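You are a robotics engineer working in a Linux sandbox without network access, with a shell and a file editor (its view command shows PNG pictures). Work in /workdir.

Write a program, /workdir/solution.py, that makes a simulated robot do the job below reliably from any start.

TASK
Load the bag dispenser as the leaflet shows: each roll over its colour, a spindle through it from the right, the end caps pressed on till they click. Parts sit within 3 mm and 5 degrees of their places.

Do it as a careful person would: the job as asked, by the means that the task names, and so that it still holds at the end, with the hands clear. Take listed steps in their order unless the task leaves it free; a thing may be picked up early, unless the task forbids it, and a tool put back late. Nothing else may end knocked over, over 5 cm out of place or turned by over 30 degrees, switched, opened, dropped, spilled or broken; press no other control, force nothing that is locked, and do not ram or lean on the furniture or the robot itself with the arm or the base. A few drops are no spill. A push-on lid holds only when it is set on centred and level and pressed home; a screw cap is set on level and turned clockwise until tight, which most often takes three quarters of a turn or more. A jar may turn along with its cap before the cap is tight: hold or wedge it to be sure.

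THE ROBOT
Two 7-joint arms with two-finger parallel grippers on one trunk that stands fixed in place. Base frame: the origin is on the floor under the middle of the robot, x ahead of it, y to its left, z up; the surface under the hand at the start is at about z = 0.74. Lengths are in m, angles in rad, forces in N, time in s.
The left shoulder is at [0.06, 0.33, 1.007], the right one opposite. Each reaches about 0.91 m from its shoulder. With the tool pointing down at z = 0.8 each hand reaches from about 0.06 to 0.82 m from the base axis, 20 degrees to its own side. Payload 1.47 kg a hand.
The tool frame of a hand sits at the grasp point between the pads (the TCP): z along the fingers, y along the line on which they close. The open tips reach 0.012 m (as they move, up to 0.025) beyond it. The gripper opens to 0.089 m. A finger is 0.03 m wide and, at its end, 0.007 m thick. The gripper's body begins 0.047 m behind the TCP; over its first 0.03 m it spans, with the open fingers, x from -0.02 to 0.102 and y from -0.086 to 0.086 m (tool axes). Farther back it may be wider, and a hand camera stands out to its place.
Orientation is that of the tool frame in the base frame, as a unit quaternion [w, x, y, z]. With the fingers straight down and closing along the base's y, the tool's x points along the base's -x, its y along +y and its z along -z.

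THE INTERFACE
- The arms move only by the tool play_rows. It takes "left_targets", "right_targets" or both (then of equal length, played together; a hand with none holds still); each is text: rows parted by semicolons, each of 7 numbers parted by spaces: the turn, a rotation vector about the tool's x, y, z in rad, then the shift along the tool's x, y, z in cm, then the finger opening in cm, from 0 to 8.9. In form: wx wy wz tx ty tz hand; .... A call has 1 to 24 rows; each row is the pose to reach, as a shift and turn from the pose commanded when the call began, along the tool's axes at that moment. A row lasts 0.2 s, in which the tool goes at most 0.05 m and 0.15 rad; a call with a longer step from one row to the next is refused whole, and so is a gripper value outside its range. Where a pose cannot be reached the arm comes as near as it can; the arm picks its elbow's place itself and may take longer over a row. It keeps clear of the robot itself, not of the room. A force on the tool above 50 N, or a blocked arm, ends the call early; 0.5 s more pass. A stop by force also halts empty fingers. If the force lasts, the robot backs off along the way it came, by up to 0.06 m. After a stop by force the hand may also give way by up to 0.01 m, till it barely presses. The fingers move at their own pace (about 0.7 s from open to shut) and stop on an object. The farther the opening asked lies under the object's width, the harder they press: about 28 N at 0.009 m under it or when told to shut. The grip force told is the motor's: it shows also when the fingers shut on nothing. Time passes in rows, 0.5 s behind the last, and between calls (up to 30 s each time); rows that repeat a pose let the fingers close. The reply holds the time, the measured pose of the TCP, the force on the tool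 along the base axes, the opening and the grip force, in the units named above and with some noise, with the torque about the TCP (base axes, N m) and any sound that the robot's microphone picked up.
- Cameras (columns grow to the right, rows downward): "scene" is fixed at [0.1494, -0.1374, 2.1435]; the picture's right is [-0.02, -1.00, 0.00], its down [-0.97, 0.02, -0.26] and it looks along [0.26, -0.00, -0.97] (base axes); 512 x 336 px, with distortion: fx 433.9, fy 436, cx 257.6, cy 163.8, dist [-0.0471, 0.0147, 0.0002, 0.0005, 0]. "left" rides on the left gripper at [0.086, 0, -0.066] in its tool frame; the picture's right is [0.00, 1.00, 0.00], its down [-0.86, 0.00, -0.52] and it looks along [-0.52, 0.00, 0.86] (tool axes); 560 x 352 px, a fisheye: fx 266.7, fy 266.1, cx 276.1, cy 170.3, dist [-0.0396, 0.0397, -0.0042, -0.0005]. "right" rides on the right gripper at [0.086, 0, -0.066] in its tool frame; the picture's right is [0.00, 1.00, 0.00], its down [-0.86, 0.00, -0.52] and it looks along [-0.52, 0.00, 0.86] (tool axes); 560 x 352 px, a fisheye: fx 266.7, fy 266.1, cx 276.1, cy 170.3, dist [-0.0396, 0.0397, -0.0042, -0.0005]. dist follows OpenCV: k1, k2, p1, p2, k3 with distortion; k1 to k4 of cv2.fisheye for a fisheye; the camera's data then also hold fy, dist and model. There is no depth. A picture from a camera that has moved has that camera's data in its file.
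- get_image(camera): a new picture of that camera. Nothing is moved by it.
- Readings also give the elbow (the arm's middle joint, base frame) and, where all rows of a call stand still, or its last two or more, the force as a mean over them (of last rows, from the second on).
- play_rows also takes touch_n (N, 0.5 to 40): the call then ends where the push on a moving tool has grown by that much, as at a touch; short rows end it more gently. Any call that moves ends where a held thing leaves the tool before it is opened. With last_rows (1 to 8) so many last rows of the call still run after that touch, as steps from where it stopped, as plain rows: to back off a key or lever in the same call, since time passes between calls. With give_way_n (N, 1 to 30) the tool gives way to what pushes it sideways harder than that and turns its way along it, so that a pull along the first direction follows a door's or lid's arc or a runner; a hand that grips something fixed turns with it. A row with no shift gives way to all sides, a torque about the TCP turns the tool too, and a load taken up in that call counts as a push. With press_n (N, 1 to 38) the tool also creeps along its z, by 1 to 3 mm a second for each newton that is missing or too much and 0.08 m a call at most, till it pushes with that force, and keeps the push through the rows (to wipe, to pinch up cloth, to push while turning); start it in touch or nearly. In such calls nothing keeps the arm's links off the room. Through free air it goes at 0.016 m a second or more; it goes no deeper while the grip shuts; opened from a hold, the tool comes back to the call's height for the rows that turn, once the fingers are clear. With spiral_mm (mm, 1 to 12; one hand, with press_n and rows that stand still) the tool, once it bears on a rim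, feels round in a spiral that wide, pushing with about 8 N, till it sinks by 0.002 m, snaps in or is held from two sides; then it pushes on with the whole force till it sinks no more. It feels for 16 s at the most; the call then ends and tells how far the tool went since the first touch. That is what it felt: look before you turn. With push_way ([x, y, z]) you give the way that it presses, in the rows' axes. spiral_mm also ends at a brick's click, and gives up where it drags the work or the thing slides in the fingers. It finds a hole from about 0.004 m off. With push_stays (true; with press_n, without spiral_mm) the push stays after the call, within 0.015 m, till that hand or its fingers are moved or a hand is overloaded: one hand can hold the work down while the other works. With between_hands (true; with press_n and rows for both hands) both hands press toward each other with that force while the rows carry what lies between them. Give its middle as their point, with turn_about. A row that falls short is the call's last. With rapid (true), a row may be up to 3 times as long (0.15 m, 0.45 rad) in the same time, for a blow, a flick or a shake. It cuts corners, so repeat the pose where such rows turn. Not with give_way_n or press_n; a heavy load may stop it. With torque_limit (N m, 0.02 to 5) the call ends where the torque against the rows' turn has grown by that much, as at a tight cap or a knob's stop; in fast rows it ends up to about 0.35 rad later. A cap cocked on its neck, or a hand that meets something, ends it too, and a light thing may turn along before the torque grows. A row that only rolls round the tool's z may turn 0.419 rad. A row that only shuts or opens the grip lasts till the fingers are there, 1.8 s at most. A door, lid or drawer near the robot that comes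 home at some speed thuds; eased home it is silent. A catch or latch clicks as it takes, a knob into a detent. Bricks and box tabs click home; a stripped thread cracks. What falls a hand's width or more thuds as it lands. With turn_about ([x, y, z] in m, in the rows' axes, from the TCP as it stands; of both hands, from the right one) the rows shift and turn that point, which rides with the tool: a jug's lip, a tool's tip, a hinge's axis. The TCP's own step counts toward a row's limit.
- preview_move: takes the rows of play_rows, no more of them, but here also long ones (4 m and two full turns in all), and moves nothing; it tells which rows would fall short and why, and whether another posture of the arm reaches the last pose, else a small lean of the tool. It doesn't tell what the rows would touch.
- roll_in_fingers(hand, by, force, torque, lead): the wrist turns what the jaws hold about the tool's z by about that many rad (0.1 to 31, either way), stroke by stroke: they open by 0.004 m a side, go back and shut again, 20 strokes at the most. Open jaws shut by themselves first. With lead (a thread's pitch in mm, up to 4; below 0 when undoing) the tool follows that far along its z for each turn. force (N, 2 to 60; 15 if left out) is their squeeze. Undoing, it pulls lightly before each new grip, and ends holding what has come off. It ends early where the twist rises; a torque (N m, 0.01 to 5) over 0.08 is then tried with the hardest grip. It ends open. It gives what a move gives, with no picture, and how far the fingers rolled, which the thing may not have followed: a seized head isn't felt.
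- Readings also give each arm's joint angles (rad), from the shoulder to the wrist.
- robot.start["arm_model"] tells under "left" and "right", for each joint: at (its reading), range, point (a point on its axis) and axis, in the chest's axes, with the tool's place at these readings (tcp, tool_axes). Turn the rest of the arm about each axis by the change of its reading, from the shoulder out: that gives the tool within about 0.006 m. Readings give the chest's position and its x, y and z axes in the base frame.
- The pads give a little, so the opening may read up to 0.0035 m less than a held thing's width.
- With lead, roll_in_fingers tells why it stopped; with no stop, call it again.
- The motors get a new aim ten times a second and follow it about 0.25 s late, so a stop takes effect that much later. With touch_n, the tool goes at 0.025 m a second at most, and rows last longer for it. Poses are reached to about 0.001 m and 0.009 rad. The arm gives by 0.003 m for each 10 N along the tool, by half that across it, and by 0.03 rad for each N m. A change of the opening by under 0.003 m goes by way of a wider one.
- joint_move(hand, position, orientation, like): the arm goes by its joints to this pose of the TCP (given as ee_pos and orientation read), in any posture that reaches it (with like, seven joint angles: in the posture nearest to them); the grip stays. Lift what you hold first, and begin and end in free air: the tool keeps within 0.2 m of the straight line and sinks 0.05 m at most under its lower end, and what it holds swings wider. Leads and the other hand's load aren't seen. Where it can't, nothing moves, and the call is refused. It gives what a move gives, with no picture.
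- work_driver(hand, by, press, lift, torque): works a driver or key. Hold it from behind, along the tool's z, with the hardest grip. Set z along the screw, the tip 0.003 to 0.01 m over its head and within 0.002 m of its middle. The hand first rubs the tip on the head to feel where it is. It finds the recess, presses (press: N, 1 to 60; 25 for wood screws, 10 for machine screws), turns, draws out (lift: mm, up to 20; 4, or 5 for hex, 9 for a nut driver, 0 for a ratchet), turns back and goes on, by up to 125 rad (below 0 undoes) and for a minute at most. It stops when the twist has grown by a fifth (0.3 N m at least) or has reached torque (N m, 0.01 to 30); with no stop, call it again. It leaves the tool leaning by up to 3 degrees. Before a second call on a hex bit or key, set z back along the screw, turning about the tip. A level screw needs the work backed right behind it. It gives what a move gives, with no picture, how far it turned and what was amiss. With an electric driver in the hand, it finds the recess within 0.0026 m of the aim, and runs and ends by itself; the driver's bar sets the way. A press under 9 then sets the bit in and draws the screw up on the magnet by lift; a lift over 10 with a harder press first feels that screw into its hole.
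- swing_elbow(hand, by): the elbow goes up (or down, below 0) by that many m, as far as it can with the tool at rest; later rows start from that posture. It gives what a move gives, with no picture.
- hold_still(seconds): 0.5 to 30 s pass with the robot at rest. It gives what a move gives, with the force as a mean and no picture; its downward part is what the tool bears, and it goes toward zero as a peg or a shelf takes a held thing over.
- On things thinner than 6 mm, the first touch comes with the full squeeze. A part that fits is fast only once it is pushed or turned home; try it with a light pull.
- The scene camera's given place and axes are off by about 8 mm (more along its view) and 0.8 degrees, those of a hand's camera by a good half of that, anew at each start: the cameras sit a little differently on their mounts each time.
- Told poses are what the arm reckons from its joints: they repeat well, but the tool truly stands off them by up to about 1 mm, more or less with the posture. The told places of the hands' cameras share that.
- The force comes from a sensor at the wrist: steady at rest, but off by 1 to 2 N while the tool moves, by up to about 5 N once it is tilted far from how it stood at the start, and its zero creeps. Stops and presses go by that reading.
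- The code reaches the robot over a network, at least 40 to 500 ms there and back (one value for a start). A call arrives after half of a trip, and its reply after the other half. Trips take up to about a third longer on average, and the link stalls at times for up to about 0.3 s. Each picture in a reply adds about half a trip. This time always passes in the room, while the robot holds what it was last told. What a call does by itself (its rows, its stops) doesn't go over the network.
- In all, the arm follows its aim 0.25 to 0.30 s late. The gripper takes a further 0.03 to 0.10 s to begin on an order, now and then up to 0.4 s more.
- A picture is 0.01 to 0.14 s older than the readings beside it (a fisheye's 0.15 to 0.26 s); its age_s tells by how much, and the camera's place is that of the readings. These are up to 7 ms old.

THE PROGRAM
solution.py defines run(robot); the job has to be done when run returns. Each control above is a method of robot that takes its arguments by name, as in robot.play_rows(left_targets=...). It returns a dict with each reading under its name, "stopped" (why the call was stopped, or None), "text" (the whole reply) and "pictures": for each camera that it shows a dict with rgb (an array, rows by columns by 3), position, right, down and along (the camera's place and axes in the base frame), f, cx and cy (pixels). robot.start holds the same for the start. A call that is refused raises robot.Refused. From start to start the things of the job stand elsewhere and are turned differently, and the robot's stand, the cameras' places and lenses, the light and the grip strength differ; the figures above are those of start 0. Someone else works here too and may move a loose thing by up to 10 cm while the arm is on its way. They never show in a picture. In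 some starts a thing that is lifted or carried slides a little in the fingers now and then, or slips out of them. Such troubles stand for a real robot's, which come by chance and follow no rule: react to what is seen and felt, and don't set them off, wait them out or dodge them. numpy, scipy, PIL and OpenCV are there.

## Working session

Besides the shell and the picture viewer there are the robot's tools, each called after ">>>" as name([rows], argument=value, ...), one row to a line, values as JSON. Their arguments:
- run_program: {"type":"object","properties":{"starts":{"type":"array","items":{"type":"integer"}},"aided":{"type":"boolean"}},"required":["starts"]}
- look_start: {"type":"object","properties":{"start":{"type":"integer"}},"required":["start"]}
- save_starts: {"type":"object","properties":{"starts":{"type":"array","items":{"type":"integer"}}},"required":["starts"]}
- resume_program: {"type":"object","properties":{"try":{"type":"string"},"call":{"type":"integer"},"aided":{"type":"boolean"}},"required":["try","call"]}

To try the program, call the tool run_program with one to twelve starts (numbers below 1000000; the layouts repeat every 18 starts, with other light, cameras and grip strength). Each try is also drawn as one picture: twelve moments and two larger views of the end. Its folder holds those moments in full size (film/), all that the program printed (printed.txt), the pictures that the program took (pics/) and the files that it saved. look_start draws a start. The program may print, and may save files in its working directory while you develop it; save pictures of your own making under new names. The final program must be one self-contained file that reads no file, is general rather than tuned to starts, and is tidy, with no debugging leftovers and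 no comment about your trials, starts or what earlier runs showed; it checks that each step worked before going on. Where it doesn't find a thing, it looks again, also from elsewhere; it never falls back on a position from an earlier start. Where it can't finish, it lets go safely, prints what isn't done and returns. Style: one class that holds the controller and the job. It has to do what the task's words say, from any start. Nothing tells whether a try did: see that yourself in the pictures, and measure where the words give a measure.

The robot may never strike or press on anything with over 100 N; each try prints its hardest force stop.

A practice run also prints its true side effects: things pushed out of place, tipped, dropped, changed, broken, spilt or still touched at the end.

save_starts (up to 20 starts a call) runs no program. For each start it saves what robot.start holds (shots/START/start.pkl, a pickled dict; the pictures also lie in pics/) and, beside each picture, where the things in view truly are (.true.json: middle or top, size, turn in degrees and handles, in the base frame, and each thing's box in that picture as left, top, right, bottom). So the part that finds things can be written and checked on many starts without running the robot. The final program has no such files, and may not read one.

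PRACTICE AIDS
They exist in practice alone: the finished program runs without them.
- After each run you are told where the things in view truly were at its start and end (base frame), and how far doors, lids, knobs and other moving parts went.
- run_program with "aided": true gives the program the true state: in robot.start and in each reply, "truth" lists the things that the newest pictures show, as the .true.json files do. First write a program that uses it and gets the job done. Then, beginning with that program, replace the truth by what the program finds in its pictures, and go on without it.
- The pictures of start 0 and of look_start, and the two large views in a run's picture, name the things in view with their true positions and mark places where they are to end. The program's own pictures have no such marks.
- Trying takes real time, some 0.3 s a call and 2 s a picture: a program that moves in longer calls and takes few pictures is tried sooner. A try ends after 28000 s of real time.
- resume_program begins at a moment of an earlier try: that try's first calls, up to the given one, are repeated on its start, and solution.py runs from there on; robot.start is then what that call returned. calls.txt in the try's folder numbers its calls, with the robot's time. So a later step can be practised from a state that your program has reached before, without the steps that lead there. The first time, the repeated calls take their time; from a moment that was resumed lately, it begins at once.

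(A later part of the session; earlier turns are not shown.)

```bash
cd /workdir && cat build.sh && wc -l parts/* && cat parts/1_geometry.py && cat parts/4_job.py | head -420
```

```text
#!/bin/bash
# build.sh [dev [extra.py]]
cd /workdir
cat parts/1_geometry.py parts/2_vision.py parts/3_plans.py parts/4_job.py > dev/src.py
cp dev/src.py solution.py
if [ "$1" = dev ]; then cat dev/wrap.py $2 >> solution.py; fi
python -m pyflakes dev/src.py 2>/dev/null; python -c "import ast;ast.parse(open('solution.py').read())"
  217 parts/1_geometry.py
  349 parts/2_vision.py
   61 parts/3_plans.py
  781 parts/4_job.py
 1408 total
"""Loads the bag dispenser: each roll over its colour, a spindle through it from the right, a cap on from the left.

Lengths are in mm, angles in degrees unless said otherwise, and poses are 4 x 4 matrices in the base frame.
The dispenser's frame stands on the table under its middle, with x towards the back and y to the left.
A part's frame has x along its axis, towards a spindle's tip or a cap's bore, and a spindle's origin is in its knob.
"""
import contextlib
import functools
import itertools
import math
from types import SimpleNamespace

import cv2
import numpy as np
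from numpy.linalg import inv, norm
from scipy import ndimage
from scipy.optimize import minimize, nnls
from scipy.spatial.transform import Rotation

TABLE_Z = 740
SLOTS = (-78, 0, 78)
LABEL_Z, AXIS_Z, HOLE_Z, WALL_TOP = 4.3, 57, 58.2, 80
WALL_INSIDE, WALL_OUTSIDE, HOLE_RADIUS = 74.5, 78.5, 5.1
KNOB_Y = 89
BAND = 16
SPINDLE_TIP, SHAFT_RADIUS = 179, 4
CAMERA_IN_TOOL = np.array([86., 0, -66])
UP = np.array([0., 0, 1])

# profile: (place along the axis, half the width); lean, shifts and depths: the grasps, the best first.
KINDS = {
    'roll': SimpleNamespace(profile=((-70, 22.5), (-69, 23.3), (69, 23.3), (70, 22.5)), sides=32, width=47, opening=64,
                            hand='left', lean=0, shifts=(0, -15, 15, -30, 30), depths=(16, 11, 6)),
    'spindle': SimpleNamespace(profile=((-10, 12), (-9, 13), (9, 13), (10, 12)), sides=8, width=26, opening=42,
                               hand='right', lean=20, shifts=(10, 8, 4, 0), depths=(8, 5, 3)),
    'cap': SimpleNamespace(profile=((-10, 11), (-8, 13), (9.4, 13), (10, 12.4)), sides=8, width=26, opening=40,
                           hand='left', lean=10, shifts=(10, 7, 13, 0, -7, -12), depths=(7, 4, 2)),
}
ROLL_COLOURS = ('green', 'black', 'blue')
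# Weights of red, green and blue under which a thing's outline is a step down, whatever lies behind it.
CONTRAST = {'orange': (1, -1.25, 0), 'green': (-0.6, 1, -0.6), 'blue': (-1.3, 0, 1), 'black': (0, -0.6, 0),
            'label': (-0.6, 0, 0)}


# ---------------------------------------------------------------- poses and solids

def shift(x=0, y=0, z=0):
    pose = np.eye(4)
    pose[:3, 3] = x, y, z
    return pose


def twist(step):
    """The pose for a shift and a rotation vector (rad)."""
    pose = shift(*step[:3])
    pose[:3, :3] = cv2.Rodrigues(np.array(step[3:6], float))[0]
    return pose


def turn(axis, angle):
    return twist(np.r_[0, 0, 0, np.eye(3)['xyz'.index(axis)] * np.radians(angle)])


def rotation_vector(pose):
    return Rotation.from_matrix(pose[:3, :3]).as_rotvec()


def apply(pose, points):
    return np.asarray(points, float) @ pose[:3, :3].T + pose[:3, 3]


def unit(vectors):
    return vectors / (norm(vectors, axis=-1, keepdims=True) + 1e-12)


def frame(origin, axis, up=UP):
    """The pose with x along the axis and z as near to up as can be."""
    pose = shift(*origin)
    side = unit(np.cross(up, axis))
    pose[:3, :3] = np.column_stack([unit(axis), side, np.cross(unit(axis), side)])
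    return pose


def tool_turn(heading, lean):
    """Fingers down, the camera looking towards the heading, and the fingers swung that way by the lean."""
    return turn('z', heading) @ turn('y', 180 - lean)


def difference(a, b):
    """How far apart two poses are: the distance and the angle."""
    return norm(a[:3, 3] - b[:3, 3]), np.degrees(norm(rotation_vector(inv(a) @ b)))


def mix(a, b, share):
    """The pose that share of the way from a to b."""
    step = inv(a) @ b
    return a @ twist(np.r_[step[:3, 3], rotation_vector(step)] * share)


def glide(start, goal, spin=0, step=40):
    """Poses along a straight line. The tool turns by spin about the vertical, and the rest by the shortest way."""
    rest = rotation_vector(inv(start) @ turn('z', -spin) @ goal)
    way = goal[:3, 3] - start[:3, 3]
    count = int(max(norm(way) / step, (abs(np.radians(spin)) + norm(rest)) / 0.14)) + 1
    poses = []
    for share in np.arange(1, count + 1) / count:
        poses.append(turn('z', spin * share) @ start @ twist(np.r_[0, 0, 0, rest * share]))
        poses[-1][:3, 3] = start[:3, 3] + way * share
    return poses


def box(pose, x, y, z, rounded=False):
    """A solid between these bounds in the pose's frame; a rounded one is a cylinder along x."""
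    bounds = np.sort([x, y, z]).astype(float)
    middle = pose @ shift(*bounds.mean(1))
    return SimpleNamespace(pose=middle, inverse=inv(middle), half=np.ptp(bounds, axis=1) / 2, rounded=rounded)


def clearance(points, solids):
    """The least distance from the points to the solids, up to 30; below zero if they meet."""
    least = 30.0
    middle = points.mean(0)
    extent = norm(points - middle, axis=1).max()
    for solid in solids:
        if norm(np.maximum(abs(apply(solid.inverse, middle)) - solid.half, 0)) - extent > least:
            continue
        local = apply(solid.inverse, points)
        beyond = abs(local) - solid.half
        if solid.rounded:
            beyond = np.c_[beyond[:, 0], np.hypot(local[:, 1], local[:, 2]) - solid.half[1]]
        least = min(least, (norm(np.maximum(beyond, 0), axis=1) + np.minimum(beyond.max(1), 0)).min())
        if least < 0:
            break
    return least


def hidden(eye, points, solids):
    """Which of the points lie behind one of the solids, seen from the eye."""
    blocked = np.zeros(len(points), bool)
    for solid in solids:
        start = apply(solid.inverse, eye)
        way = apply(solid.inverse, points) - start + 1e-9
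        first, second = (-solid.half - start) / way, (solid.half - start) / way
        enter, leave = np.minimum(first, second).max(1), np.maximum(first, second).min(1)
        blocked |= (enter < leave) & (enter > 0) & (enter < 0.99)
    return blocked


def skin(solid, spacing):
    """Points on a solid's surface."""
    steps = [np.linspace(-1, 1, int(2 * half / spacing) + 2) for half in solid.half]
    grid = np.stack(np.meshgrid(*steps), -1).reshape(-1, 3)
    grid = grid[abs(grid).max(1) == 1]
    if solid.rounded:
        grid[:, 1:] = unit(grid[:, 1:]) * abs(grid[:, 1:]).max(1, keepdims=True)
    return apply(solid.pose, grid * solid.half)


def fingertip(width):
    """How far the fingers reach beyond the TCP at this opening."""
    return np.sqrt(50 ** 2 - (width / 2 - 11) ** 2) - 25


def finger_solids(tool, width):
    tip, inside = fingertip(width), width / 2
    knuckle = np.array([0, inside + 8, tip - 42])
    elbow = np.array([0, np.interp(width, (0, 24, 55, 89), (48, 60, 72, 84)),
                      np.interp(width, (0, 24, 55, 89), (-42, -47, -57, -72))])
    solids = []
    for side in (tool, tool @ turn('z', 180)):
        solids += [box(side, (-15.5, 15.5), (inside, inside + 7), (tip - 42, tip)),
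                   box(side, (-12, 12), (inside + 7, inside + 13.5), (tip - 50, tip - 11)),
                   box(side @ frame(knuckle, elbow - knuckle), (0, norm(elbow - knuckle) + 5), (-9, 9), (-18, 8))]
    return solids


@functools.lru_cache(None)
def hand_points(width):
    """Points on the fingers, the gripper's body, its camera and the wrist, in the tool's frame."""
    tool = np.eye(4)
    body = [box(tool, (-24, 24), (-55, 55), (-85, -48)), box(tool, (-39, 39), (-55, 55), (-170, -85)),
            box(tool, (-58, -33), (-18, 18), (-125, -84)), box(tool, (75, 112), (-14, 14), (-104, -69)),
            box(turn('y', 90), (170, 290), (-50, 50), (-50, 50), rounded=True)]
    return np.vstack([skin(solid, 8) for solid in finger_solids(tool, width)] + [skin(solid, 18) for solid in body])


def dispenser_solids(dispenser):
    solids = [box(dispenser, (-118, 118), (-WALL_INSIDE, WALL_INSIDE), (0, 4.5))]
    for side in (dispenser, dispenser @ turn('z', 180)):
        solids += [box(side, (-118, 118), (WALL_INSIDE, WALL_OUTSIDE), (0, WALL_TOP)),
                   box(side, (-10, 10), (WALL_OUTSIDE, 99), (0, 4)),
                   box(side, (-109, 109), (47, 57), (0, 33.5))]
        solids += [box(side, posts, (47, 57), (0, 58))
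                   for posts in ((-109, -102.5), (-53.5, -24.5), (24.5, 53.5), (102.5, 109))]
    return solids


def make_part(kind, colour, pose):
    return SimpleNamespace(kind=kind, colour=colour, pose=pose, quality=0, misfit=np.inf)


def part_solids(part, margin=0):
    end, radius = np.max(KINDS[part.kind].profile, 0) + margin
    radius /= np.cos(np.pi / KINDS[part.kind].sides)
    solids = [box(part.pose, (-end, end), (-radius, radius), (-radius, radius), rounded=True)]
    if part.kind == 'spindle':
        shaft = (-SHAFT_RADIUS - margin, SHAFT_RADIUS + margin)
        solids.append(box(part.pose, (end, SPINDLE_TIP), shaft, shaft, rounded=True))
    return solids


def seat_pose(dispenser, kind, slot):
    """Where a part belongs."""
    y, yaw = {'roll': (0, -90), 'spindle': (-KNOB_Y, 90), 'cap': (KNOB_Y, -90)}[kind]
    return dispenser @ shift(slot, y, AXIS_Z) @ turn('z', yaw)


class DispenserLoader:
    """Drives the two arms and loads the dispenser. A step that goes wrong raises RuntimeError and is tried anew."""

    def __init__(self, robot):
        self.robot = robot
        self.troubles = (RuntimeError, robot.Refused)
        self.reading = robot.start
        self.heard = ''
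        chest = np.array(robot.start['chest position']) * 1000
        self.hands = {name: SimpleNamespace(name=name, side=side, shoulder=chest + (60, 330 * side, 0), opening=89,
                                            mount=np.eye(4), dispenser=None, held=None, grasp=None)
                      for name, side in (('left', 1), ('right', -1))}
        for hand in self.hands.values():
            hand.aim = self.tool(hand)
        self.table = box(shift(z=TABLE_Z), (0, 1500), (-1500, 1500), (-200, 0))
        self.low_things = box(shift(z=TABLE_Z), (0, 1500), (-1500, 1500), (-200, 55))
        self.dispenser = None
        self.fixtures = []
        self.colours = {}
        self.seated = {}
        self.loose = []
        self.last_place = None
        self.failed_grasps = []

    # ------------------------------------------------------------ the controller

    def tool(self, hand):
        pose = shift(*np.array(self.reading[f'{hand.name}_ee_pos']) * 1000)
        pose[:3, :3] = Rotation.from_quat(np.roll(self.reading[f'{hand.name}_orientation'], -1)).as_matrix()
        return pose

    def width(self, hand):
        return self.reading[f'{hand.name}_width'] * 1000

    def joint(self, hand, number):
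        return np.degrees(self.reading[f'{hand.name}_joint angles'][number - 1])

    def force(self, hand):
        return np.array(self.reading[f'{hand.name}_ft_force'])

    def play(self, hand, poses, touch=None):
        """Takes the tool through these poses. Tells whether a touch of that many N ended the move."""
        for first in range(0, len(poses), 24):
            part = poses[first:first + 24]
            steps = [inv(hand.aim) @ pose for pose in part]
            rows = ';'.join(' '.join(f'{value:.5f}' for value in (*rotation_vector(step), *step[:3, 3] / 10,
                                                                   hand.opening / 10)) for step in steps)
            self.reading = self.robot.play_rows(**{f'{hand.name}_targets': rows}, **{'touch_n': touch} if touch else {})
            self.heard += str(self.reading.get('heard') or '')
            stopped, tool = self.reading['stopped'], self.tool(hand)
            distance, angle = difference(tool, part[-1])
            arrived = not stopped and distance < 6 and angle < 2
            # Rows count from the commanded pose, which isn't told: it is reckoned, and drawn towards the readings.
            hand.aim = mix(part[-1], tool, 0.3 if arrived else 1)
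            self.check_grips()
            if stopped and touch and 'changed by' in stopped:
                return True
            if not arrived:
                raise RuntimeError(f'the {hand.name} hand did not get there: {stopped or "out of reach"}')
        return False

    def check_grips(self):
        for hand in self.hands.values():
            if hand.held and self.width(hand) < hand.grasp.width - 7:
                kind, hand.held = hand.held.kind, None
                self.last_place = self.tool(hand)[:3, 3]
                raise RuntimeError(f'the {kind} slipped out of the {hand.name} hand')

    def move(self, hand, goal, step=30, touch=None):
        return self.play(hand, glide(hand.aim, goal, step=step) + [goal], touch)

    def settle(self, hand, goal):
        """Takes out what is left of the way to the goal."""
        for allowed in (0.5, 1):
            distance, angle = difference(self.tool(hand), goal)
            if distance > allowed or angle > allowed / 2.5:
                self.move(hand, goal)

    def set_fingers(self, hand, opening):
        hand.opening = opening
        self.play(hand, [hand.aim] * 2)

    def obstacles(self, but=None):
        parts = [part for part in [*self.seated.values(), *self.loose] if part is not but]
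        return [self.table] + self.fixtures + [solid for part in parts for solid in part_solids(part, 1)]

    def bulk(self, hand):
        """Points on the hand and on what it holds, in the tool's frame."""
        if not hand.held:
            return hand_points(hand.opening)
        load = part_solids(make_part(hand.held.kind, None, hand.grasp.grip))
        return np.vstack([hand_points(hand.grasp.width)] + [skin(solid, 12) for solid in load])

    def route(self, hand, goal):
        """Poses that lead up, across and down to the goal, as low and as direct as is safe; None if none do."""
        start, points = hand.aim, self.bulk(hand)
        solids = [self.low_things] + self.obstacles()
        x, y, z, w = Rotation.from_matrix(goal[:3, :3] @ start[:3, :3].T).as_quat()
        spin = np.degrees(2 * np.arctan2(z, w))
        spin += 360 * round((hand.side * (posture(hand, goal)[1] - self.joint(hand, 7)) - spin) / 360)
        inward = unit((hand.shoulder - (start[:3, 3] + goal[:3, 3]) / 2) * (1, 0.3, 0))
        options = itertools.product(range(TABLE_Z + 80, TABLE_Z + 400, 20), (0, 60, 120, 200))
        fallback = (-np.inf, None)
        for height, detour in sorted(options, key=lambda option: option[0] + 0.6 * option[1]):
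            first, last = (shift(z=max(0, height - pose[2, 3])) @ pose for pose in (start, goal))
            across = glide(first, last, spin, step=min(40, norm(last[:3, 3] - first[:3, 3]) / (1 + detour / 12) + 1))
            bulges = np.sin(np.linspace(0, np.pi, len(across) + 1)[1:]) * detour
            across = [shift(*inward * bulge) @ pose for pose, bulge in zip(across, bulges)]
< truncated lines 339-408 >
....mean()
                cost += sum(max(0, sight @ unit(target - view.pose[:3, 3]) - 0.78) * 25 for view in others)
                cost += 0 if axis is None else max(0, 0.62 - abs(sight @ axis)) * 30
                options.append((cost, user, pose))
        for _, user, pose in sorted(options, key=lambda option: option[0]):
            if clearance(apply(pose, self.bulk(user) if user.held else hand_points(89)), solids) > 12:
                self.travel(user, pose, None if user.held else 89)
                return self.look(user)
        return None

    def find_dispenser(self):
        """Finds the dispenser by the three labels on its floor, first from where the hands stand."""
        at_start = (make_view(self.robot.start['pictures'][name], np.eye(4), self.tool(hand), self.width(hand))
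                    for name, hand in self.hands.items())
        elsewhere = (self.look_at(self.hands['left' if y > 0 else 'right'], np.array([x, y, TABLE_Z]), 460)
                     for x in (520, 620) for y in (-100, 100, -300, 300))
        for view in filter(None, itertools.chain(at_start, elsewhere)):
            for pose in likely_poses([view], 'dispenser', 'label', np.array([550, 0]), 450, [LABEL_Z], 0.45)[:2]:
                dispenser = make_part('dispenser', 'label', shift(z=-LABEL_Z) @ pose)
                fit_edges(dispenser, [view], [], (10, 10, 8, 0, 0, 3), (6, 4, 2, 1))
                middles = apply(dispenser.pose, [(slot, y, LABEL_Z) for slot in SLOTS for y in (-30, 0, 30)])
                colours = {slot: self.label_colour(view, dispenser.pose, slot) for slot in SLOTS}
                if dispenser.quality > 0.9 and visible(view, middles, []).all() and len(set(colours.values())) == 3:
                    dispenser.pose[2, 3] = TABLE_Z
                    self.dispenser, self.colours = dispenser.pose, colours
                    return
        raise RuntimeError('the dispenser was not found')

    @staticmethod
    def label_colour(view, dispenser, slot):
        pixels = project(view, apply(dispenser, [(slot + x, y, LABEL_Z) for x in (-15, 15) for y in range(-30, 31, 5)]))
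        red, green, blue = (np.median(sample(view.rgb[..., k], pixels)) for k in range(3))
        return 'black' if max(green, blue) < 1.25 * red else 'green' if green > blue else 'blue'

    def calibrate(self, hand):
        """Views the labels from all round, which gives the camera's true mount and the dispenser's exact place."""
        views = []
        out = self.dispenser[:3, 3] - hand.shoulder
        for x, z, around, lean, distance, off_axis in (
                (150, 60, 38, 10, 440, 33), (150, 60, 60, 10, 440, 33), (0, 0, 120, -15, 240, 15),
                (0, 0, 180, -25, 255, 35), (0, 0, 240, 0, 235, 12), (0, 0, 295, 0, 215, 10)):
            heading = np.degrees(np.arctan2(out[1], out[0])) + hand.side * around
            for swing in (0, 8, 16, 24):
                pose = looking_pose(hand, apply(self.dispenser, (x, 0, z)), heading, lean, distance, off_axis, swing)
                if strain(hand, pose) < 3.5 and clearance(apply(pose, self.bulk(hand)), self.obstacles()) > 12:
                    self.travel(hand, pose)
                    views.append(self.look(hand))
                    break
        if len(views) < 3:
            raise RuntimeError(f'the {hand.name} hand cannot see the dispenser from enough sides')
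        dispenser = make_part('dispenser', 'label', self.dispenser)
        correction = fit_edges(dispenser, views, dispenser_solids(self.dispenser), (10, 10, 0.3, 0, 0, 3),
                               (12, 9, 6, 4, 2, 1, 1, 1), (6, 6, 6, 0.6, 0.6, 0.6))
        if dispenser.quality < 0.8:
            raise RuntimeError(f'the {hand.name} camera does not confirm the dispenser')
        hand.mount = hand.mount @ correction
        hand.dispenser = self.dispenser = dispenser.pose
        return views

    def survey(self):
        """Finds the dispenser, calibrates both cameras on it, and finds the leaflet that stands behind it."""
        self.find_dispenser()
        behind = box(self.dispenser @ shift(130) @ turn('y', 20), (0, 400), (-400, 400), (-200, 290))
        self.fixtures = dispenser_solids(self.dispenser) + [behind]
        leaflet = None
        for name in ('right', 'left'):
            views = self.calibrate(self.hands[name])
            leaflet = leaflet or find_leaflet(views[:2], self.dispenser)
            self.fixtures = dispenser_solids(self.dispenser) + [leaflet or behind]

    def is_seated_there(self, position):
        return any(norm(part.pose[:3, 3] - position) < 20 for part in self.seated.values())

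    def shaft_direction(self, knob, views):
        """Where the shaft leaves this knob; None if it has none and so is a cap. Close to a hole, none need be seen."""
        if abs(knob.pose[2, 0]) > 0.65 or all(('spindle', slot) in self.seated for slot in SLOTS):
            return None
        holes, inward = apply(self.dispenser, [(slot, -WALL_OUTSIDE, HOLE_Z) for slot in SLOTS]), self.dispenser[:3, 1]
        for way in holes - knob.pose[:3, 3]:
            if 0 < way @ inward < 60 and norm(np.cross(way, inward)) < 6 + way @ inward / 5:
                return unit(way + 30 * inward)
        return find_shaft(knob, views, self.fixtures, holes)

    def find_parts(self, views, centre):
        """All loose parts around the centre that these views show."""
        parts = []
        for colour in ROLL_COLOURS:
            rolls = [fit_part(make_part('roll', colour, pose), views, self.fixtures, (15, 15, 15, 0, 12, 15),
                              (16, 12, 8, 5, 3, 2, 1, 1))
                     for pose in likely_poses(views, 'roll', colour, centre, 170, (25, 45, 65, 85, 105), 0.3)[:2]]
            parts += sorted((roll for roll in rolls if roll.quality > 0.5), key=lambda roll: -roll.quality)[:1]
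        for pose in likely_poses(views, 'octagon', 'orange', centre, 130, range(13, 100, 8), 0.58):
            if self.is_seated_there(pose[:3, 3]) or any(norm(p.pose[:3, 3] - pose[:3, 3]) < 22 for p in parts):
                continue
            part = fit_octagon(pose[:3, 3], views, self.fixtures)
            if part.quality < 0.7:
                continue
            axis = self.shaft_direction(part, views)
            if axis is not None:
                part.pose = frame(part.pose[:3, 3], axis, part.pose[:3, 2])
                fit_part(part, views, self.fixtures, (3, 3, 3, 10, 0, 0), (2, 1, 1))
            else:
                part.kind = 'cap'
            parts.append(part)
        return [part for part in parts if not self.is_seated_there(part.pose[:3, 3])]

    def inspect(self, kind, colour, spot):
        """Looks closely at what lies at the spot; gives the part of this kind that is nearest to it."""
        hand, views, axis = self.hands[KINDS[kind].hand], [], None
        for _ in range(4):
            view = self.look_at(hand, spot, 270 if kind == 'roll' else 205, views[-2:], axis)
            if view is None:
                return None
            views.append(view)
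            if len(views) < 2:
                continue
            self.loose = self.find_parts(views[-3:], spot)
            wanted = [part for part in self.loose if (part.kind, part.colour) == (kind, colour)]
            if not wanted:
                if len(views) > 2:
                    return None
                continue
            part = min(wanted, key=lambda part: norm(part.pose[:3, 3] - spot))
            spot, axis = part.pose[:3, 3], part.pose[:3, 0]
            if kind == 'spindle' and len(views) < 3:
                axis = unit(np.cross(axis, UP))
            elif kind != 'cap':
                return part
            elif side := bore_side(part, views, self.fixtures):
                part.pose = part.pose @ turn('z', 90 - 90 * side)
                return fit_part(part, views[-3:], self.fixtures, (3, 3, 3, 5, 5, 5), (2, 1, 1))
        return None

    def sightings(self, kind, colour, slot):
        """Yields loose parts of this kind, searching the table from where one is most likely to be."""
        likely = apply(self.dispenser, (slot, {'roll': 300, 'spindle': -350, 'cap': 150}[kind], 0))
        likely = likely if self.last_place is None else self.last_place * (1, 1, 0) + UP * TABLE_Z
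        spots = apply(self.dispenser, [(x, y, 0) for x in (-170, 10, 150) for y in (-520, -280, 0, 250, 500)])
        spots = [likely] + sorted(spots, key=lambda spot: norm(spot - likely))
        for spot in spots:
            view = self.look_at(self.hands[KINDS[kind].hand], spot, 370)
            if view is None:
                continue
            shape, heights = ('roll', (27, 60)) if kind == 'roll' else ('octagon', (17, 57))
            places = [pose[:3, 3] for pose in likely_poses([view], shape, colour, spot, 320, heights, 0.42)]
            places = [place for place in places if self.may_be(kind, colour, place, view)]
            for place in sorted(places, key=lambda place: norm(place - likely))[:3]:
                part = self.inspect(kind, colour, place)
                if part:
                    yield part

    def may_be(self, kind, colour, place, view):
        """Whether a patch of the right colour is worth a closer look."""
        if not visible(view, place[None], self.fixtures[-1:])[0]:
            return False
        sight = unit(place - view.pose[:3, 3])
        return not any(norm(np.cross(part.pose[:3, 3] - place, sight)) < 24
                       for part in self.seated.values() if part.colour == colour)

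    def measure_held(self, hand):
        """Looks how the part lies in the fingers, since it may have slid."""
        view, tool, grip = self.look(hand), self.tool(hand), hand.grasp.grip
        part = make_part(hand.held.kind, hand.held.colour, tool @ grip)
        if part.kind == 'roll':
            slides, pitches, spread = range(-9, 10, 3), (-6, 0, 6), (4, 0.7, 4, 0, 6, 0.3)
        else:
            slides, pitches, spread = (-3, 0, 3), (0,), (1.5, 0.5, 3, 0, 2 * (part.kind == 'cap'), 0)
        guesses = [inv(grip) @ shift(x, 0, z) @ grip @ turn('y', pitch)
                   for x in slides for z in range(-3, 13, 3) for pitch in pitches]
        part = fit_near(part, guesses, [view], [], spread)
        if part.quality > 0.5:
            hand.grasp.grip = inv(tool) @ part.pose

    def seat_error(self, hand, view, kind, slot):
        """How far a part is off its seat, in the dispenser's axes; infinite if the view doesn't show it there."""
        home = seat_pose(hand.dispenser, kind, slot)
        solids = self.fixtures + [solid for other in self.seated.values() for solid in part_solids(other)
                                  if other.kind == 'roll' and norm(other.pose[:3, 3] - home[:3, 3]) > 30]
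        if kind == 'roll':
            guesses, spread = [shift(x, y) for x in (-3, 0, 3) for y in (-2, 0, 2)], (3, 2, 0.25, 0, 0.2, 1)
        else:
            guesses = [shift(x) @ turn('x', spin) for x in (-9, -6, -3, 0) for spin in (-15, 0, 15)]
            spread = (3, 1, 0.25, 8, 0.2, 0.3)
        part = fit_near(make_part(kind, self.colour(kind, slot), home), guesses, [view], solids, spread)
        error = (part.pose[:3, 3] - home[:3, 3]) @ hand.dispenser[:3, :3]
        return error if part.quality > 0.6 and norm(error[::2]) < 5 else np.full(3, np.inf)

    def colour(self, kind, slot):
        return self.colours[slot] if kind == 'roll' else 'orange'

    # ------------------------------------------------------------ taking and setting down

    def seats(self, hand, kind, slot):
        """The poses in which a part may go into its seat, each with the way from where it starts."""
        home = shift(z=(HOLE_Z - AXIS_Z) * (kind == 'spindle')) @ seat_pose(hand.dispenser, kind, slot)
        way = {'roll': -55 * UP, 'spindle': (SPINDLE_TIP - 2.5) * home[:3, 0], 'cap': 25 * home[:3, 0]}[kind]
        return [SimpleNamespace(cost=abs(tilt) / (5 if kind == 'roll' else 20),
                                pose=home @ turn('z', end) @ turn('x', tilt), way=way)
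                for end in ((0, 180) if kind == 'roll' else (0,)) for tilt in (0, -10, 10, -20, 20, -30, 30, -38, 38)]

    def free_places(self, hand, kind):
        """Poses on the bare table in which a part is easy to take."""
        side = -1 if kind == 'spindle' else 1
        wish = apply(self.dispenser, (-130, 380 * side if kind == 'spindle' else 190, 0))
        view = self.look_at(hand, wish, 370)
        length = {'roll': (-85, 85), 'spindle': (-45, SPINDLE_TIP + 10), 'cap': (-45, 30)}[kind]
        footprint = np.array([(x, y, 0) for x in np.arange(*length, 8) for y in range(-52, 53, 8)])
        places = []
        for x, y in sorted(itertools.product(range(-120, 181, 20), range(-200, 201, 20)), key=norm):
            pose = shift(*wish + (x, y, 0)) @ turn('z', -90 * side)
            points = apply(pose, footprint)
            if view and len(places) < 4 and looks_bare(view, points).all() and clearance(points, self.fixtures) > 10:
                places.append(shift(z=KINDS[kind].width / 2) @ pose)
        turns = {'roll': [(0, turn('z', end) @ turn('x', tilt)) for end in (0, 180) for tilt in (0, -20, 20)],
                 'spindle': [(0, turn('y', 3))],
                 'cap': [(abs(pitch) / 5, shift(z=3 * (pitch != 0)) @ turn('y', pitch))
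                         for pitch in (0, -12, 12, -25, 25)]}[kind]
        return [SimpleNamespace(cost=cost + abs(yaw) / 30, pose=place @ turn('z', yaw) @ extra, way=-50 * UP)
                for place in places for cost, extra in turns for yaw in ((0, -35, 35) if kind == 'cap' else (0,))]

    def best_goal(self, hand, grasp, goals, solids):
        """The cheapest of the goals that the hand can reach with this grasp and leave again, and its cost."""
        shut, opened = hand_points(grasp.width), hand_points(grasp.opening)
        best, least = None, np.inf
        for goal in goals:
            tool = goal.pose @ inv(grasp.grip)
            before, after = shift(*-goal.way) @ tool, tool @ shift(z=-45)
            cost = goal.cost + max(strain(hand, tool), strain(hand, before))
            cost += 0 if tool[2, 2] < -0.45 else np.inf
            if cost < least:
                gap = 30
                for pose, points in ((tool, shut), (tool, opened), (before, shut), (after, opened),
                                     (shift(*-goal.way / 2) @ tool, shut), (tool @ shift(z=-20), opened)):
                    gap = min(gap, clearance(apply(pose, points), solids)) if gap > 0 else gap
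                cost += tightness(gap)
            if cost < least:
                best, least = goal, cost
        return best, least

    def best_grasp(self, hand, part, goals, makeshift=False):
        """The cheapest grasp that is clear where the part lies and at one of the goals, and its cost."""
        around = self.obstacles(but=part)
        near = around + self.supports(part)
```

```bash
cd /workdir && sed -n 118,195p parts/4_job.py
```

```text
        return fallback[1] if fallback[0] > -9 else None

    def travel(self, hand, goal, opening=None, aside=True):
        """Goes through free air to the goal, once the other hand is out of the way."""
        if hand.held:
            self.draw_out(hand)
        if aside:
            self.park(self.hands['left' if hand.name == 'right' else 'right'])
        hand.opening = hand.opening if opening is None else opening
        if 57 < abs(self.joint(hand, 3)) < 100:
            self.reading = self.robot.swing_elbow(hand=hand.name, by=0.2)
        poses = self.route(hand, goal)
        if poses is None:
            in_the_open = shift(*(440, 120 * hand.side, TABLE_Z + 220) - goal[:3, 3]) @ goal
            self.play(hand, self.route(hand, in_the_open) or [])
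            poses = self.route(hand, goal)
        if poses is None:
            raise RuntimeError(f'there is no clear way for the {hand.name} hand')
        self.play(hand, poses)

    def park(self, hand):
        place = np.array([380, 510 * hand.side, TABLE_Z + 260])
        if norm(self.tool(hand)[:3, 3] - place) > 20:
            poses = [shift(*place) @ tool_turn(heading, 0) for heading in range(0, 360, 15)]
            self.travel(hand, min(poses, key=lambda pose: self.effort(hand, pose)), aside=False)

    def unwind(self, hand):
        """Takes an arm whose shoulder has flipped over back to its usual posture."""
        if abs(self.joint(hand, 3)) > 100:
            self.park(hand)
            first, second, third, *rest = self.reading[f'{hand.name}_joint angles']
            like = [first - math.copysign(math.pi, first), -second, third - math.copysign(math.pi, third), *rest]
            with contextlib.suppress(self.robot.Refused):
                self.reading = self.robot.joint_move(hand=hand.name, position=self.reading[f'{hand.name}_ee_pos'],
                                                     orientation=self.reading[f'{hand.name}_orientation'], like=like)
            hand.aim = self.tool(hand)

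    def effort(self, hand, pose, cheap_turn=120):
        """The strain, with a cost for folding the arm tightly and for turning the wrist."""
        stretch, roll = posture(hand, pose)
        return strain(hand, pose) + (max(0, 320 - stretch) / 40) ** 2 + abs(roll - self.joint(hand, 7)) / cheap_turn

    # ------------------------------------------------------------ looking

    def look(self, hand):
        picture = self.robot.get_image(camera=hand.name)['pictures'][hand.name]
        return make_view(picture, hand.mount, self.tool(hand), self.width(hand))

    def look_at(self, hand, target, distance, others=(), axis=None):
        """A view of the target, from another side than the other views, and along the axis if one is given.
        The other hand takes it where this one can't."""
        solids = [self.low_things] + self.obstacles()
        options = []
        for user, heading, lean, swing in itertools.product(self.hands.values(), range(0, 360, 15), (-15, 0, 15),
                                                            (0, 15, 30)):
            pose = looking_pose(user, target, heading, lean, distance, 25, swing)
            cost = self.effort(user, pose) + (abs(lean) + swing) / 40 + 6 * (user is not hand) + 12 * bool(user.held)
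            if np.isfinite(cost):
                eye = apply(pose, CAMERA_IN_TOOL)
                sight = unit(target - eye)
                cost += 10 * hidden(eye, target + np.vstack([np.eye(3), -np.eye(3)[:2]]) * 12, self.fixtures).mean()
                cost += sum(max(0, sight @ unit(target - view.pose[:3, 3]) - 0.78) * 25 for view in others)
                cost += 0 if axis is None else max(0, 0.62 - abs(sight @ axis)) * 30
                options.append((cost, user, pose))
        for _, user, pose in sorted(options, key=lambda option: option[0]):
            if clearance(apply(pose, self.bulk(user) if user.held else hand_points(89)), solids) > 12:
                self.travel(user, pose, None if user.held else 89)
                return self.look(user)
        return None

    def find_dispenser(self):
        """Finds the dispenser by the three labels on its floor, first from where the hands stand."""
        at_start = (make_view(self.robot.start['pictures'][name], np.eye(4), self.tool(hand), self.width(hand))
                    for name, hand in self.hands.items())
        elsewhere = (self.look_at(self.hands['left' if y > 0 else 'right'], np.array([x, y, TABLE_Z]), 460)
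                     for x in (520, 620) for y in (-100, 100, -300, 300))
        for view in filter(None, itertools.chain(at_start, elsewhere)):
            for pose in likely_poses([view], 'dispenser', 'label', np.array([550, 0]), 450, [LABEL_Z], 0.45)[:2]:
```

```bash
cd /workdir && sed -n 415,790p parts/4_job.py
```

```text
        return best, least

    def best_grasp(self, hand, part, goals, makeshift=False):
        """The cheapest grasp that is clear where the part lies and at one of the goals, and its cost."""
        around = self.obstacles(but=part)
        near = around + self.supports(part)
        best, least, onward = None, np.inf, {}
        for grasp in grasps(part, makeshift):
            if grasp.cost >= least:
                break
            cost = grasp.cost + max(self.effort(hand, grasp.tool, 400), strain(hand, grasp.tool @ shift(z=-60)))
            cost += sum(5 for tool in self.failed_grasps if np.all(np.less(difference(tool, grasp.tool), (12, 25))))
            if cost + onward.get(id(grasp.grip), 0) >= least:
                continue
            gap = clearance(apply(grasp.tool, hand_points(grasp.width)), around)
            for back in (0, 20, 40, 60):
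                points = apply(grasp.tool @ shift(z=-back), hand_points(grasp.opening))
                gap = min(gap, clearance(points, near if grasp.width > 10 else around)) if gap > 0 else gap
            cost += tightness(gap)
            if cost < least and id(grasp.grip) not in onward:
                onward[id(grasp.grip)] = self.best_goal(hand, grasp, goals, around)[1]
            if cost < least and cost + onward[id(grasp.grip)] < least:
                best, least = grasp, cost + onward[id(grasp.grip)]
        return best, least

    @staticmethod
    def supports(part):
        """The part itself and what it may rest on: a board with ribs, or the posts under a shaft."""
        level = frame(part.pose[:3, 3], part.pose[:3, 0])
        if part.kind == 'roll':
            return part_solids(part) + [box(level, (-60, 60), (-70, 70), (-40, -20))]
        if part.kind == 'spindle':
            return [box(level, (14, SPINDLE_TIP), (-14, 14), (-20, 3))]
        return []

    def take(self, hand, part, grasp):
        """Takes the part, after a last look from just above it."""
        self.last_place = part.pose[:3, 3]
        self.failed_grasps.append(grasp.tool)
        self.travel(hand, grasp.tool @ shift(z=-60), grasp.opening)
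        before, turning = part.pose, 0 if part.kind == 'spindle' else 3
        fit_part(part, [self.look(hand)], self.fixtures, (2, 2, 0.3, 0, 0, turning), (4, 2, 1, 1))
        if part.quality < 0.5 or difference(before, part.pose)[0] > 6:
            self.failed_grasps.pop()
            raise RuntimeError(f'the {part.kind} is no longer where it was')
        goal = part.pose @ inv(before) @ grasp.tool
        self.settle(hand, goal @ shift(z=-35))
        if self.move(hand, goal, step=10, touch=5):
            short = (inv(self.tool(hand)) @ goal)[2, 3]
            self.move(hand, self.tool(hand) @ shift(z=-1 if short < 4 else short - 60))
            if short >= 4:
                raise RuntimeError(f'the fingers met something on the way down to the {part.kind}')
        self.set_fingers(hand, 0)
        if abs(self.width(hand) - grasp.width) > 4:
            self.set_fingers(hand, grasp.opening)
            self.move(hand, self.tool(hand) @ shift(z=-60), step=20)
            raise RuntimeError(f'the fingers did not close on the {part.kind} as they should')
        off = (inv(self.tool(hand)) @ goal)[:3, 3]
        grasp.grip = shift(off[0], 0, off[2]) @ grasp.grip
        hand.held, hand.grasp = part, grasp
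        self.failed_grasps.pop()
        self.loose = [other for other in self.loose if other is not part]

    def release(self, hand):
        """Opens the fingers, at first by so little that a round part can't roll off, and draws them back."""
        hand.held = None
        self.set_fingers(hand, self.width(hand) + 2.5)
        self.set_fingers(hand, hand.grasp.opening)
        self.move(hand, self.tool(hand) @ shift(z=-60), step=20)

    def draw_out(self, hand):
        """Draws a held spindle or cap off the dispenser if it is on it, and lets it go if it is fast there."""
        kind, pose = hand.held.kind, self.tool(hand) @ hand.grasp.grip
        x, y, z = apply(inv(self.dispenser) @ pose, (SPINDLE_TIP if kind == 'spindle' else 10, 0, 0))
        depth = y + WALL_OUTSIDE if kind == 'spindle' else SPINDLE_TIP - KNOB_Y - y
        if kind != 'roll' and abs(x) < 90 and abs(z - HOLE_Z) < 15 and -4 < depth < (175 if kind == 'spindle' else 16):
            if self.move(hand, shift(*np.maximum(-pose[:3, 0], (-1, -1, 0)) * (depth + 12)) @ hand.aim, step=5, touch=8):
                self.release(hand)
                raise RuntimeError(f'the {kind} is fast on the dispenser')

    def approach(self, hand, goals):
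        """Brings the held part to where its way to the best goal starts, and returns that goal."""
        goal = self.best_goal(hand, hand.grasp, goals, self.obstacles())[0]
        if goal is None:
            raise RuntimeError(f'the {hand.held.kind} cannot be brought to its place in this grip')
        self.travel(hand, shift(*-goal.way) @ goal.pose @ inv(hand.grasp.grip))
        return goal

    def line_up(self, hand, goal):
        """Puts the held part exactly at the start of its way, as it now lies in the fingers."""
        self.measure_held(hand)
        self.settle(hand, shift(*-goal.way) @ goal.pose @ inv(hand.grasp.grip))

    def advance(self, hand, goal, beyond, touch, step=5):
        """Moves the held part along its way, till a touch or to so far beyond the goal. Tells how much is left."""
        direction = unit(goal.way)
        tool = goal.pose @ inv(hand.grasp.grip)
        self.move(hand, shift(*direction * beyond) @ tool, step, touch)
        return (tool[:3, 3] - self.tool(hand)[:3, 3]) @ direction

    def set_down(self, hand, places=None):
        """Lays what the hand holds on the bare table, or else back where it was taken from."""
        places = places or self.free_places(hand, hand.held.kind)
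        if self.best_goal(hand, hand.grasp, places, self.obstacles())[0]:
            goal = self.approach(hand, places)
        else:
            goal = SimpleNamespace(pose=hand.grasp.tool @ hand.grasp.grip, way=60 * hand.grasp.tool[:3, 2])
            self.travel(hand, hand.grasp.tool @ shift(z=-60))
        self.advance(hand, goal, 1, touch=4)
        self.last_place = goal.pose[:3, 3]
        self.release(hand)

    def fetch(self, kind, colour, slot, relays=3):
        """Finds a part and takes it in a grip that suits its seat, if need be after laying it somewhere better."""
        own = self.hands[KINDS[kind].hand]
        other = self.hands['left' if own.name == 'right' else 'right']
        for part in self.sightings(kind, colour, slot):
            for hand in (own, other) if kind == 'roll' else (own,):
                grasp, cost = self.best_grasp(hand, part, self.seats(hand, kind, slot))
                if cost < 14:
                    self.take(hand, part, grasp)
                    return hand
            places = self.free_places(own, kind) if relays else []
            hand, grasp, _ = min(((hand, *self.best_grasp(hand, part, places, makeshift=True)) for hand in (own, other)),
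                                 key=lambda option: option[2])
            if grasp:
                self.take(hand, part, grasp)
                self.set_down(hand, places)
                return self.fetch(kind, colour, slot, relays - 1)
        raise RuntimeError(f'no {kind} was found that can be taken')

    # ------------------------------------------------------------ the three steps

    def seat_roll(self, hand, slot):
        goal = self.approach(hand, self.seats(hand, 'roll', slot))
        for _ in range(3):
            self.line_up(hand, goal)
            if self.advance(hand, goal, 4, touch=4, step=8) < 3.5:
                return self.bed_roll(hand)
            self.advance(hand, goal, -norm(goal.way), touch=None, step=20)
        raise RuntimeError('the roll does not go down into its cradle')

    def bed_roll(self, hand):
        """Feels for the walls and the cradle's sides with the roll, and lets it go in the middle between them."""
        middle = shift(z=1.5) @ self.tool(hand)
        for reach in (hand.dispenser[:3, 1] * 11, hand.dispenser[:3, 0] * 7):
            stops = []
            for way in (reach, -reach):
                self.move(hand, middle)
                if self.move(hand, shift(*way) @ middle, step=2, touch=3):
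                    stops.append((self.tool(hand)[:3, 3] - middle[:3, 3]) @ unit(reach))
            print('  [stops', np.array(stops))
            if len(stops) == 2:
                middle = shift(*unit(reach) * np.mean(stops)) @ middle
        self.move(hand, middle)
        self.settle(hand, middle)
        self.move(hand, shift(z=-4) @ middle, step=1, touch=3)
        self.release(hand)

    def aim_spindle(self, hand, goal):
        """Looks where the hole and the spindle's tip are, and corrects the goal and the grip by that."""
        for _ in range(8):
            hole = frame(goal.pose[:3, 3] + unit(goal.way) * (KNOB_Y - WALL_OUTSIDE), goal.way)
            low = frame(goal.pose[:3, 3] - goal.way, goal.way - 2.5 * UP, goal.pose[:3, 2])
            self.settle(hand, low @ inv(hand.grasp.grip))
            offsets = tip_and_hole(self.look(hand), self.tool(hand) @ hand.grasp.grip, hole)
            if offsets is None:
                return
            self.bend_grip(hand, offsets[0])
            if abs(hand.grasp.grip[1, 0]) * SPINDLE_TIP > 10:
                break
            if norm(offsets[0] - offsets[1]) < 2.7:
                goal.pose = shift(*offsets[1]) @ goal.pose
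                return
        raise RuntimeError('the spindle\'s tip is not seen before the hole')

    def bend_grip(self, hand, tip_offset, knob_offset=0):
        """Takes the held spindle's ends to be off by this much from where they were thought to be."""
        spindle = self.tool(hand) @ hand.grasp.grip
        axis = spindle[:3, 0] * SPINDLE_TIP + tip_offset - knob_offset
        hand.grasp.grip = inv(self.tool(hand)) @ frame(spindle[:3, 3] + knob_offset, axis, spindle[:3, 2])

    def feel_in(self, hand, goal, back, through, offset):
        """Pushes the tip, set off sideways and up by the offset, from back mm short of home to through mm short."""
        grip = hand.grasp.grip
        self.bend_grip(hand, frame((0, 0, 0), goal.way)[:3, 1:3] @ offset)
        self.settle(hand, shift(*-unit(goal.way) * back) @ goal.pose @ inv(hand.grasp.grip))
        if self.advance(hand, goal, -through, touch=5) < max(through, 0) + 4:
            return True
        self.advance(hand, goal, -back, touch=None)
        hand.grasp.grip = grip
        return False

    def seat_spindle(self, hand, slot):
        goal = self.approach(hand, self.seats(hand, 'spindle', slot))
        length, direction, knob_offset = norm(goal.way), unit(goal.way), np.zeros(3)
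        cross = np.array([(0, 0), (0, -1), (0, 1), (1, 0), (-1, 0)])
        for offset in [(0, 0), *cross * 2, *cross * 3.5]:
            self.line_up(hand, goal)
            self.aim_spindle(hand, goal)
            self.bend_grip(hand, 0, knob_offset)
            free = self.force(hand)
            if not self.feel_in(hand, goal, length, length - 28, offset):
                continue
            blocked = self.advance(hand, goal, -24, touch=8, step=20) > 28
            # A shaft that bears on the first hole's rim shows that the knob is off the line of the holes.
            push = np.cross(direction, np.cross(self.force(hand) - free, direction))
            bears = norm(push) > 1.5
            tries = [] if blocked else cross[:1 if bears else 5] * 3
            if any(self.feel_in(hand, goal, 24, -3, offset) for offset in tries):
                return self.release(hand)
            self.advance(hand, goal, -length, touch=None, step=20)
            knob_offset -= 1.5 * bears * unit(push)
        raise RuntimeError('the spindle does not go through')

    def back_spindle(self, slot):
        """Sets the right hand's shut fingertips against the knob, so that the spindle stays in under the cap."""
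        hand = self.hands['right']
        home = seat_pose(hand.dispenser, 'spindle', slot)
        tool = home @ shift(-10) @ tool_turn(0, 12) @ shift(15.5, 0, 1 - fingertip(0))
        self.travel(hand, shift(*-22 * home[:3, 0]) @ tool, 0, aside=False)
        if not self.move(hand, shift(*5 * home[:3, 0]) @ tool, step=5, touch=4):
            raise RuntimeError('the spindle\'s knob was not felt')
        self.move(hand, shift(*0.5 * home[:3, 0]) @ self.tool(hand))

    def seat_cap(self, hand, slot):
        goal = self.approach(hand, self.seats(hand, 'cap', slot))
        backing = self.hands['right']
        self.back_spindle(slot)
        try:
            across = frame((0, 0, 0), goal.way)[:3, 1:3]
            self.heard = ''
            for offset, force in (((0, 0), 10), ((0, 0), 16), ((0, -2), 12), ((0, 2), 12), ((2, 0), 12), ((-2, 0), 12)):
                aim = SimpleNamespace(pose=shift(*across @ offset) @ goal.pose, way=goal.way)
                self.line_up(hand, aim)
                self.advance(hand, aim, 5, touch=force, step=3)
                if 'snap' in self.heard or self.cap_holds(hand, aim):
                    return self.release(hand)
                self.advance(hand, aim, -norm(aim.way), touch=None, step=10)
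            raise RuntimeError('the cap does not click on')
        finally:
            self.move(backing, shift(*unit(goal.way) * 20) @ self.tool(backing))

    def cap_holds(self, hand, goal):
        """Tries the cap with a light pull."""
        return self.advance(hand, goal, -8, touch=6, step=2) < 5

    def centre_roll(self, slot):
        """Measures a roll against the knobs and caps around it, and beds it anew if it is off the middle."""
        hand, views = self.hands['left'], []
        home, roll = seat_pose(hand.dispenser, 'roll', slot), self.seated['roll', slot]
        for _ in range(4):
            view = self.look_at(hand, home[:3, 3], 230, views[-1:])
            if view is None:
                break
            error = self.seat_error(hand, view, 'roll', slot)
            if np.isinf(error[0]):
                views.append(view)
                continue
            marks = [self.seat_error(hand, view, *seat) for seat in self.seated if seat[0] != 'roll']
            marks = [mark for mark in marks if np.isfinite(mark[0])]
            across, along, _ = error - (np.median(marks, 0) if marks else 0)
            print('  [centre', slot, error, np.array([across, along]), np.array(marks)[:, :2].ravel())
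            if abs(along) < 1 or np.hypot(across, along) < 2.2:
                return
            roll.pose = shift(*hand.dispenser[:3, :3] @ error) @ home
            grasp = self.best_grasp(hand, roll, self.seats(hand, 'roll', slot))[0]
            if grasp is None:
                break
            self.take(hand, roll, grasp)
            try:
                self.bed_roll(hand)
            finally:
                if hand.held:
                    self.release(hand)
        print(f'The {roll.colour} roll was not seen exactly in the middle of its cradle.')

    def check(self, kind, slot):
        """Looks whether a part is in its seat, and pushes home a spindle that stands a little out."""
        hand = self.hands[KINDS[kind].hand]
        home = seat_pose(hand.dispenser, kind, slot)
        self.seated.pop((kind, slot), None)
        views = []
        for _ in range(3):
            view = self.look_at(hand, home[:3, 3], 210 if kind == 'roll' else 180, views[-2:])
            if view is None:
                break
            error = abs(self.seat_error(hand, view, kind, slot)[1])
            if error < (7 if kind == 'roll' else 2.7):
                self.seated[kind, slot] = make_part(kind, self.colour(kind, slot), home)
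                return True
            views.append(view)
            if kind == 'spindle' and np.isfinite(error):
                self.back_spindle(slot)
                self.move(hand, shift(*-20 * home[:3, 0]) @ self.tool(hand))
        return False

    def load(self, kind, slot):
        """Gets one part into its seat, trying anew after each mishap."""
        seat = {'roll': self.seat_roll, 'spindle': self.seat_spindle, 'cap': self.seat_cap}[kind]
        home = seat_pose(self.dispenser, kind, slot)[:3, 3]
        self.last_place, self.failed_grasps = None, []
        for _ in range(10):
            try:
                self.put_away()
                if self.last_place is not None and norm(self.last_place - home) < 8 and self.check(kind, slot):
                    return
                seat(self.fetch(kind, self.colour(kind, slot), slot), slot)
                self.last_place = home
            except self.troubles as trouble:
                print(f'Trying again: {trouble}.')

    def put_away(self):
        for hand in self.hands.values():
            if hand.held:
                self.set_down(hand)
        for hand in self.hands.values():
            self.unwind(hand)

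    def attempt(self, step, *arguments):
        """Runs a step, up to three times if it goes wrong. Tells whether it ran through."""
        for _ in range(3):
            try:
                step(*arguments)
                return True
            except self.troubles as trouble:
                print(f'That did not work: {trouble}.')
        return False

    def load_all(self):
        """Loads what is missing, in the leaflet's order, and leaves out what has nothing to go on."""
        for kind, needs, slots in (('roll', None, SLOTS[::-1]), ('spindle', 'roll', SLOTS), ('cap', 'spindle', SLOTS)):
            for slot in slots:
                if (kind, slot) not in self.seated and (needs is None or (needs, slot) in self.seated):
                    self.load(kind, slot)

    def check_all(self, kind):
        for slot in SLOTS:
            if (kind, slot) in self.seated:
                self.attempt(self.check, kind, slot)

    def stand_clear(self, hand):
        """Lets go of what the hand still holds, once it rests on something, and takes the hand aside."""
        if hand.held:
            self.move(hand, shift(z=TABLE_Z + 15 - hand.aim[2, 3]) @ hand.aim, step=5, touch=4)
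            self.release(hand)
        self.park(hand)

    def run(self):
        if self.attempt(self.survey):
            self.load_all()
            self.check_all('cap')
            self.load_all()
            self.attempt(self.put_away)
            for slot in SLOTS:
                if ('roll', slot) in self.seated:
                    self.attempt(self.centre_roll, slot)
            self.check_all('spindle')
        for hand in self.hands.values():
            self.attempt(self.stand_clear, hand)
        missing = [f'{place} {kind}' for kind in KINDS for place, slot in zip(('front', 'middle', 'back'), SLOTS)
                   if (kind, slot) not in self.seated]
        print(f'Not done, or not seen in its place: {", ".join(missing)}.' if missing else 'The dispenser is loaded.')


def run(robot):
    DispenserLoader(robot).run()
```

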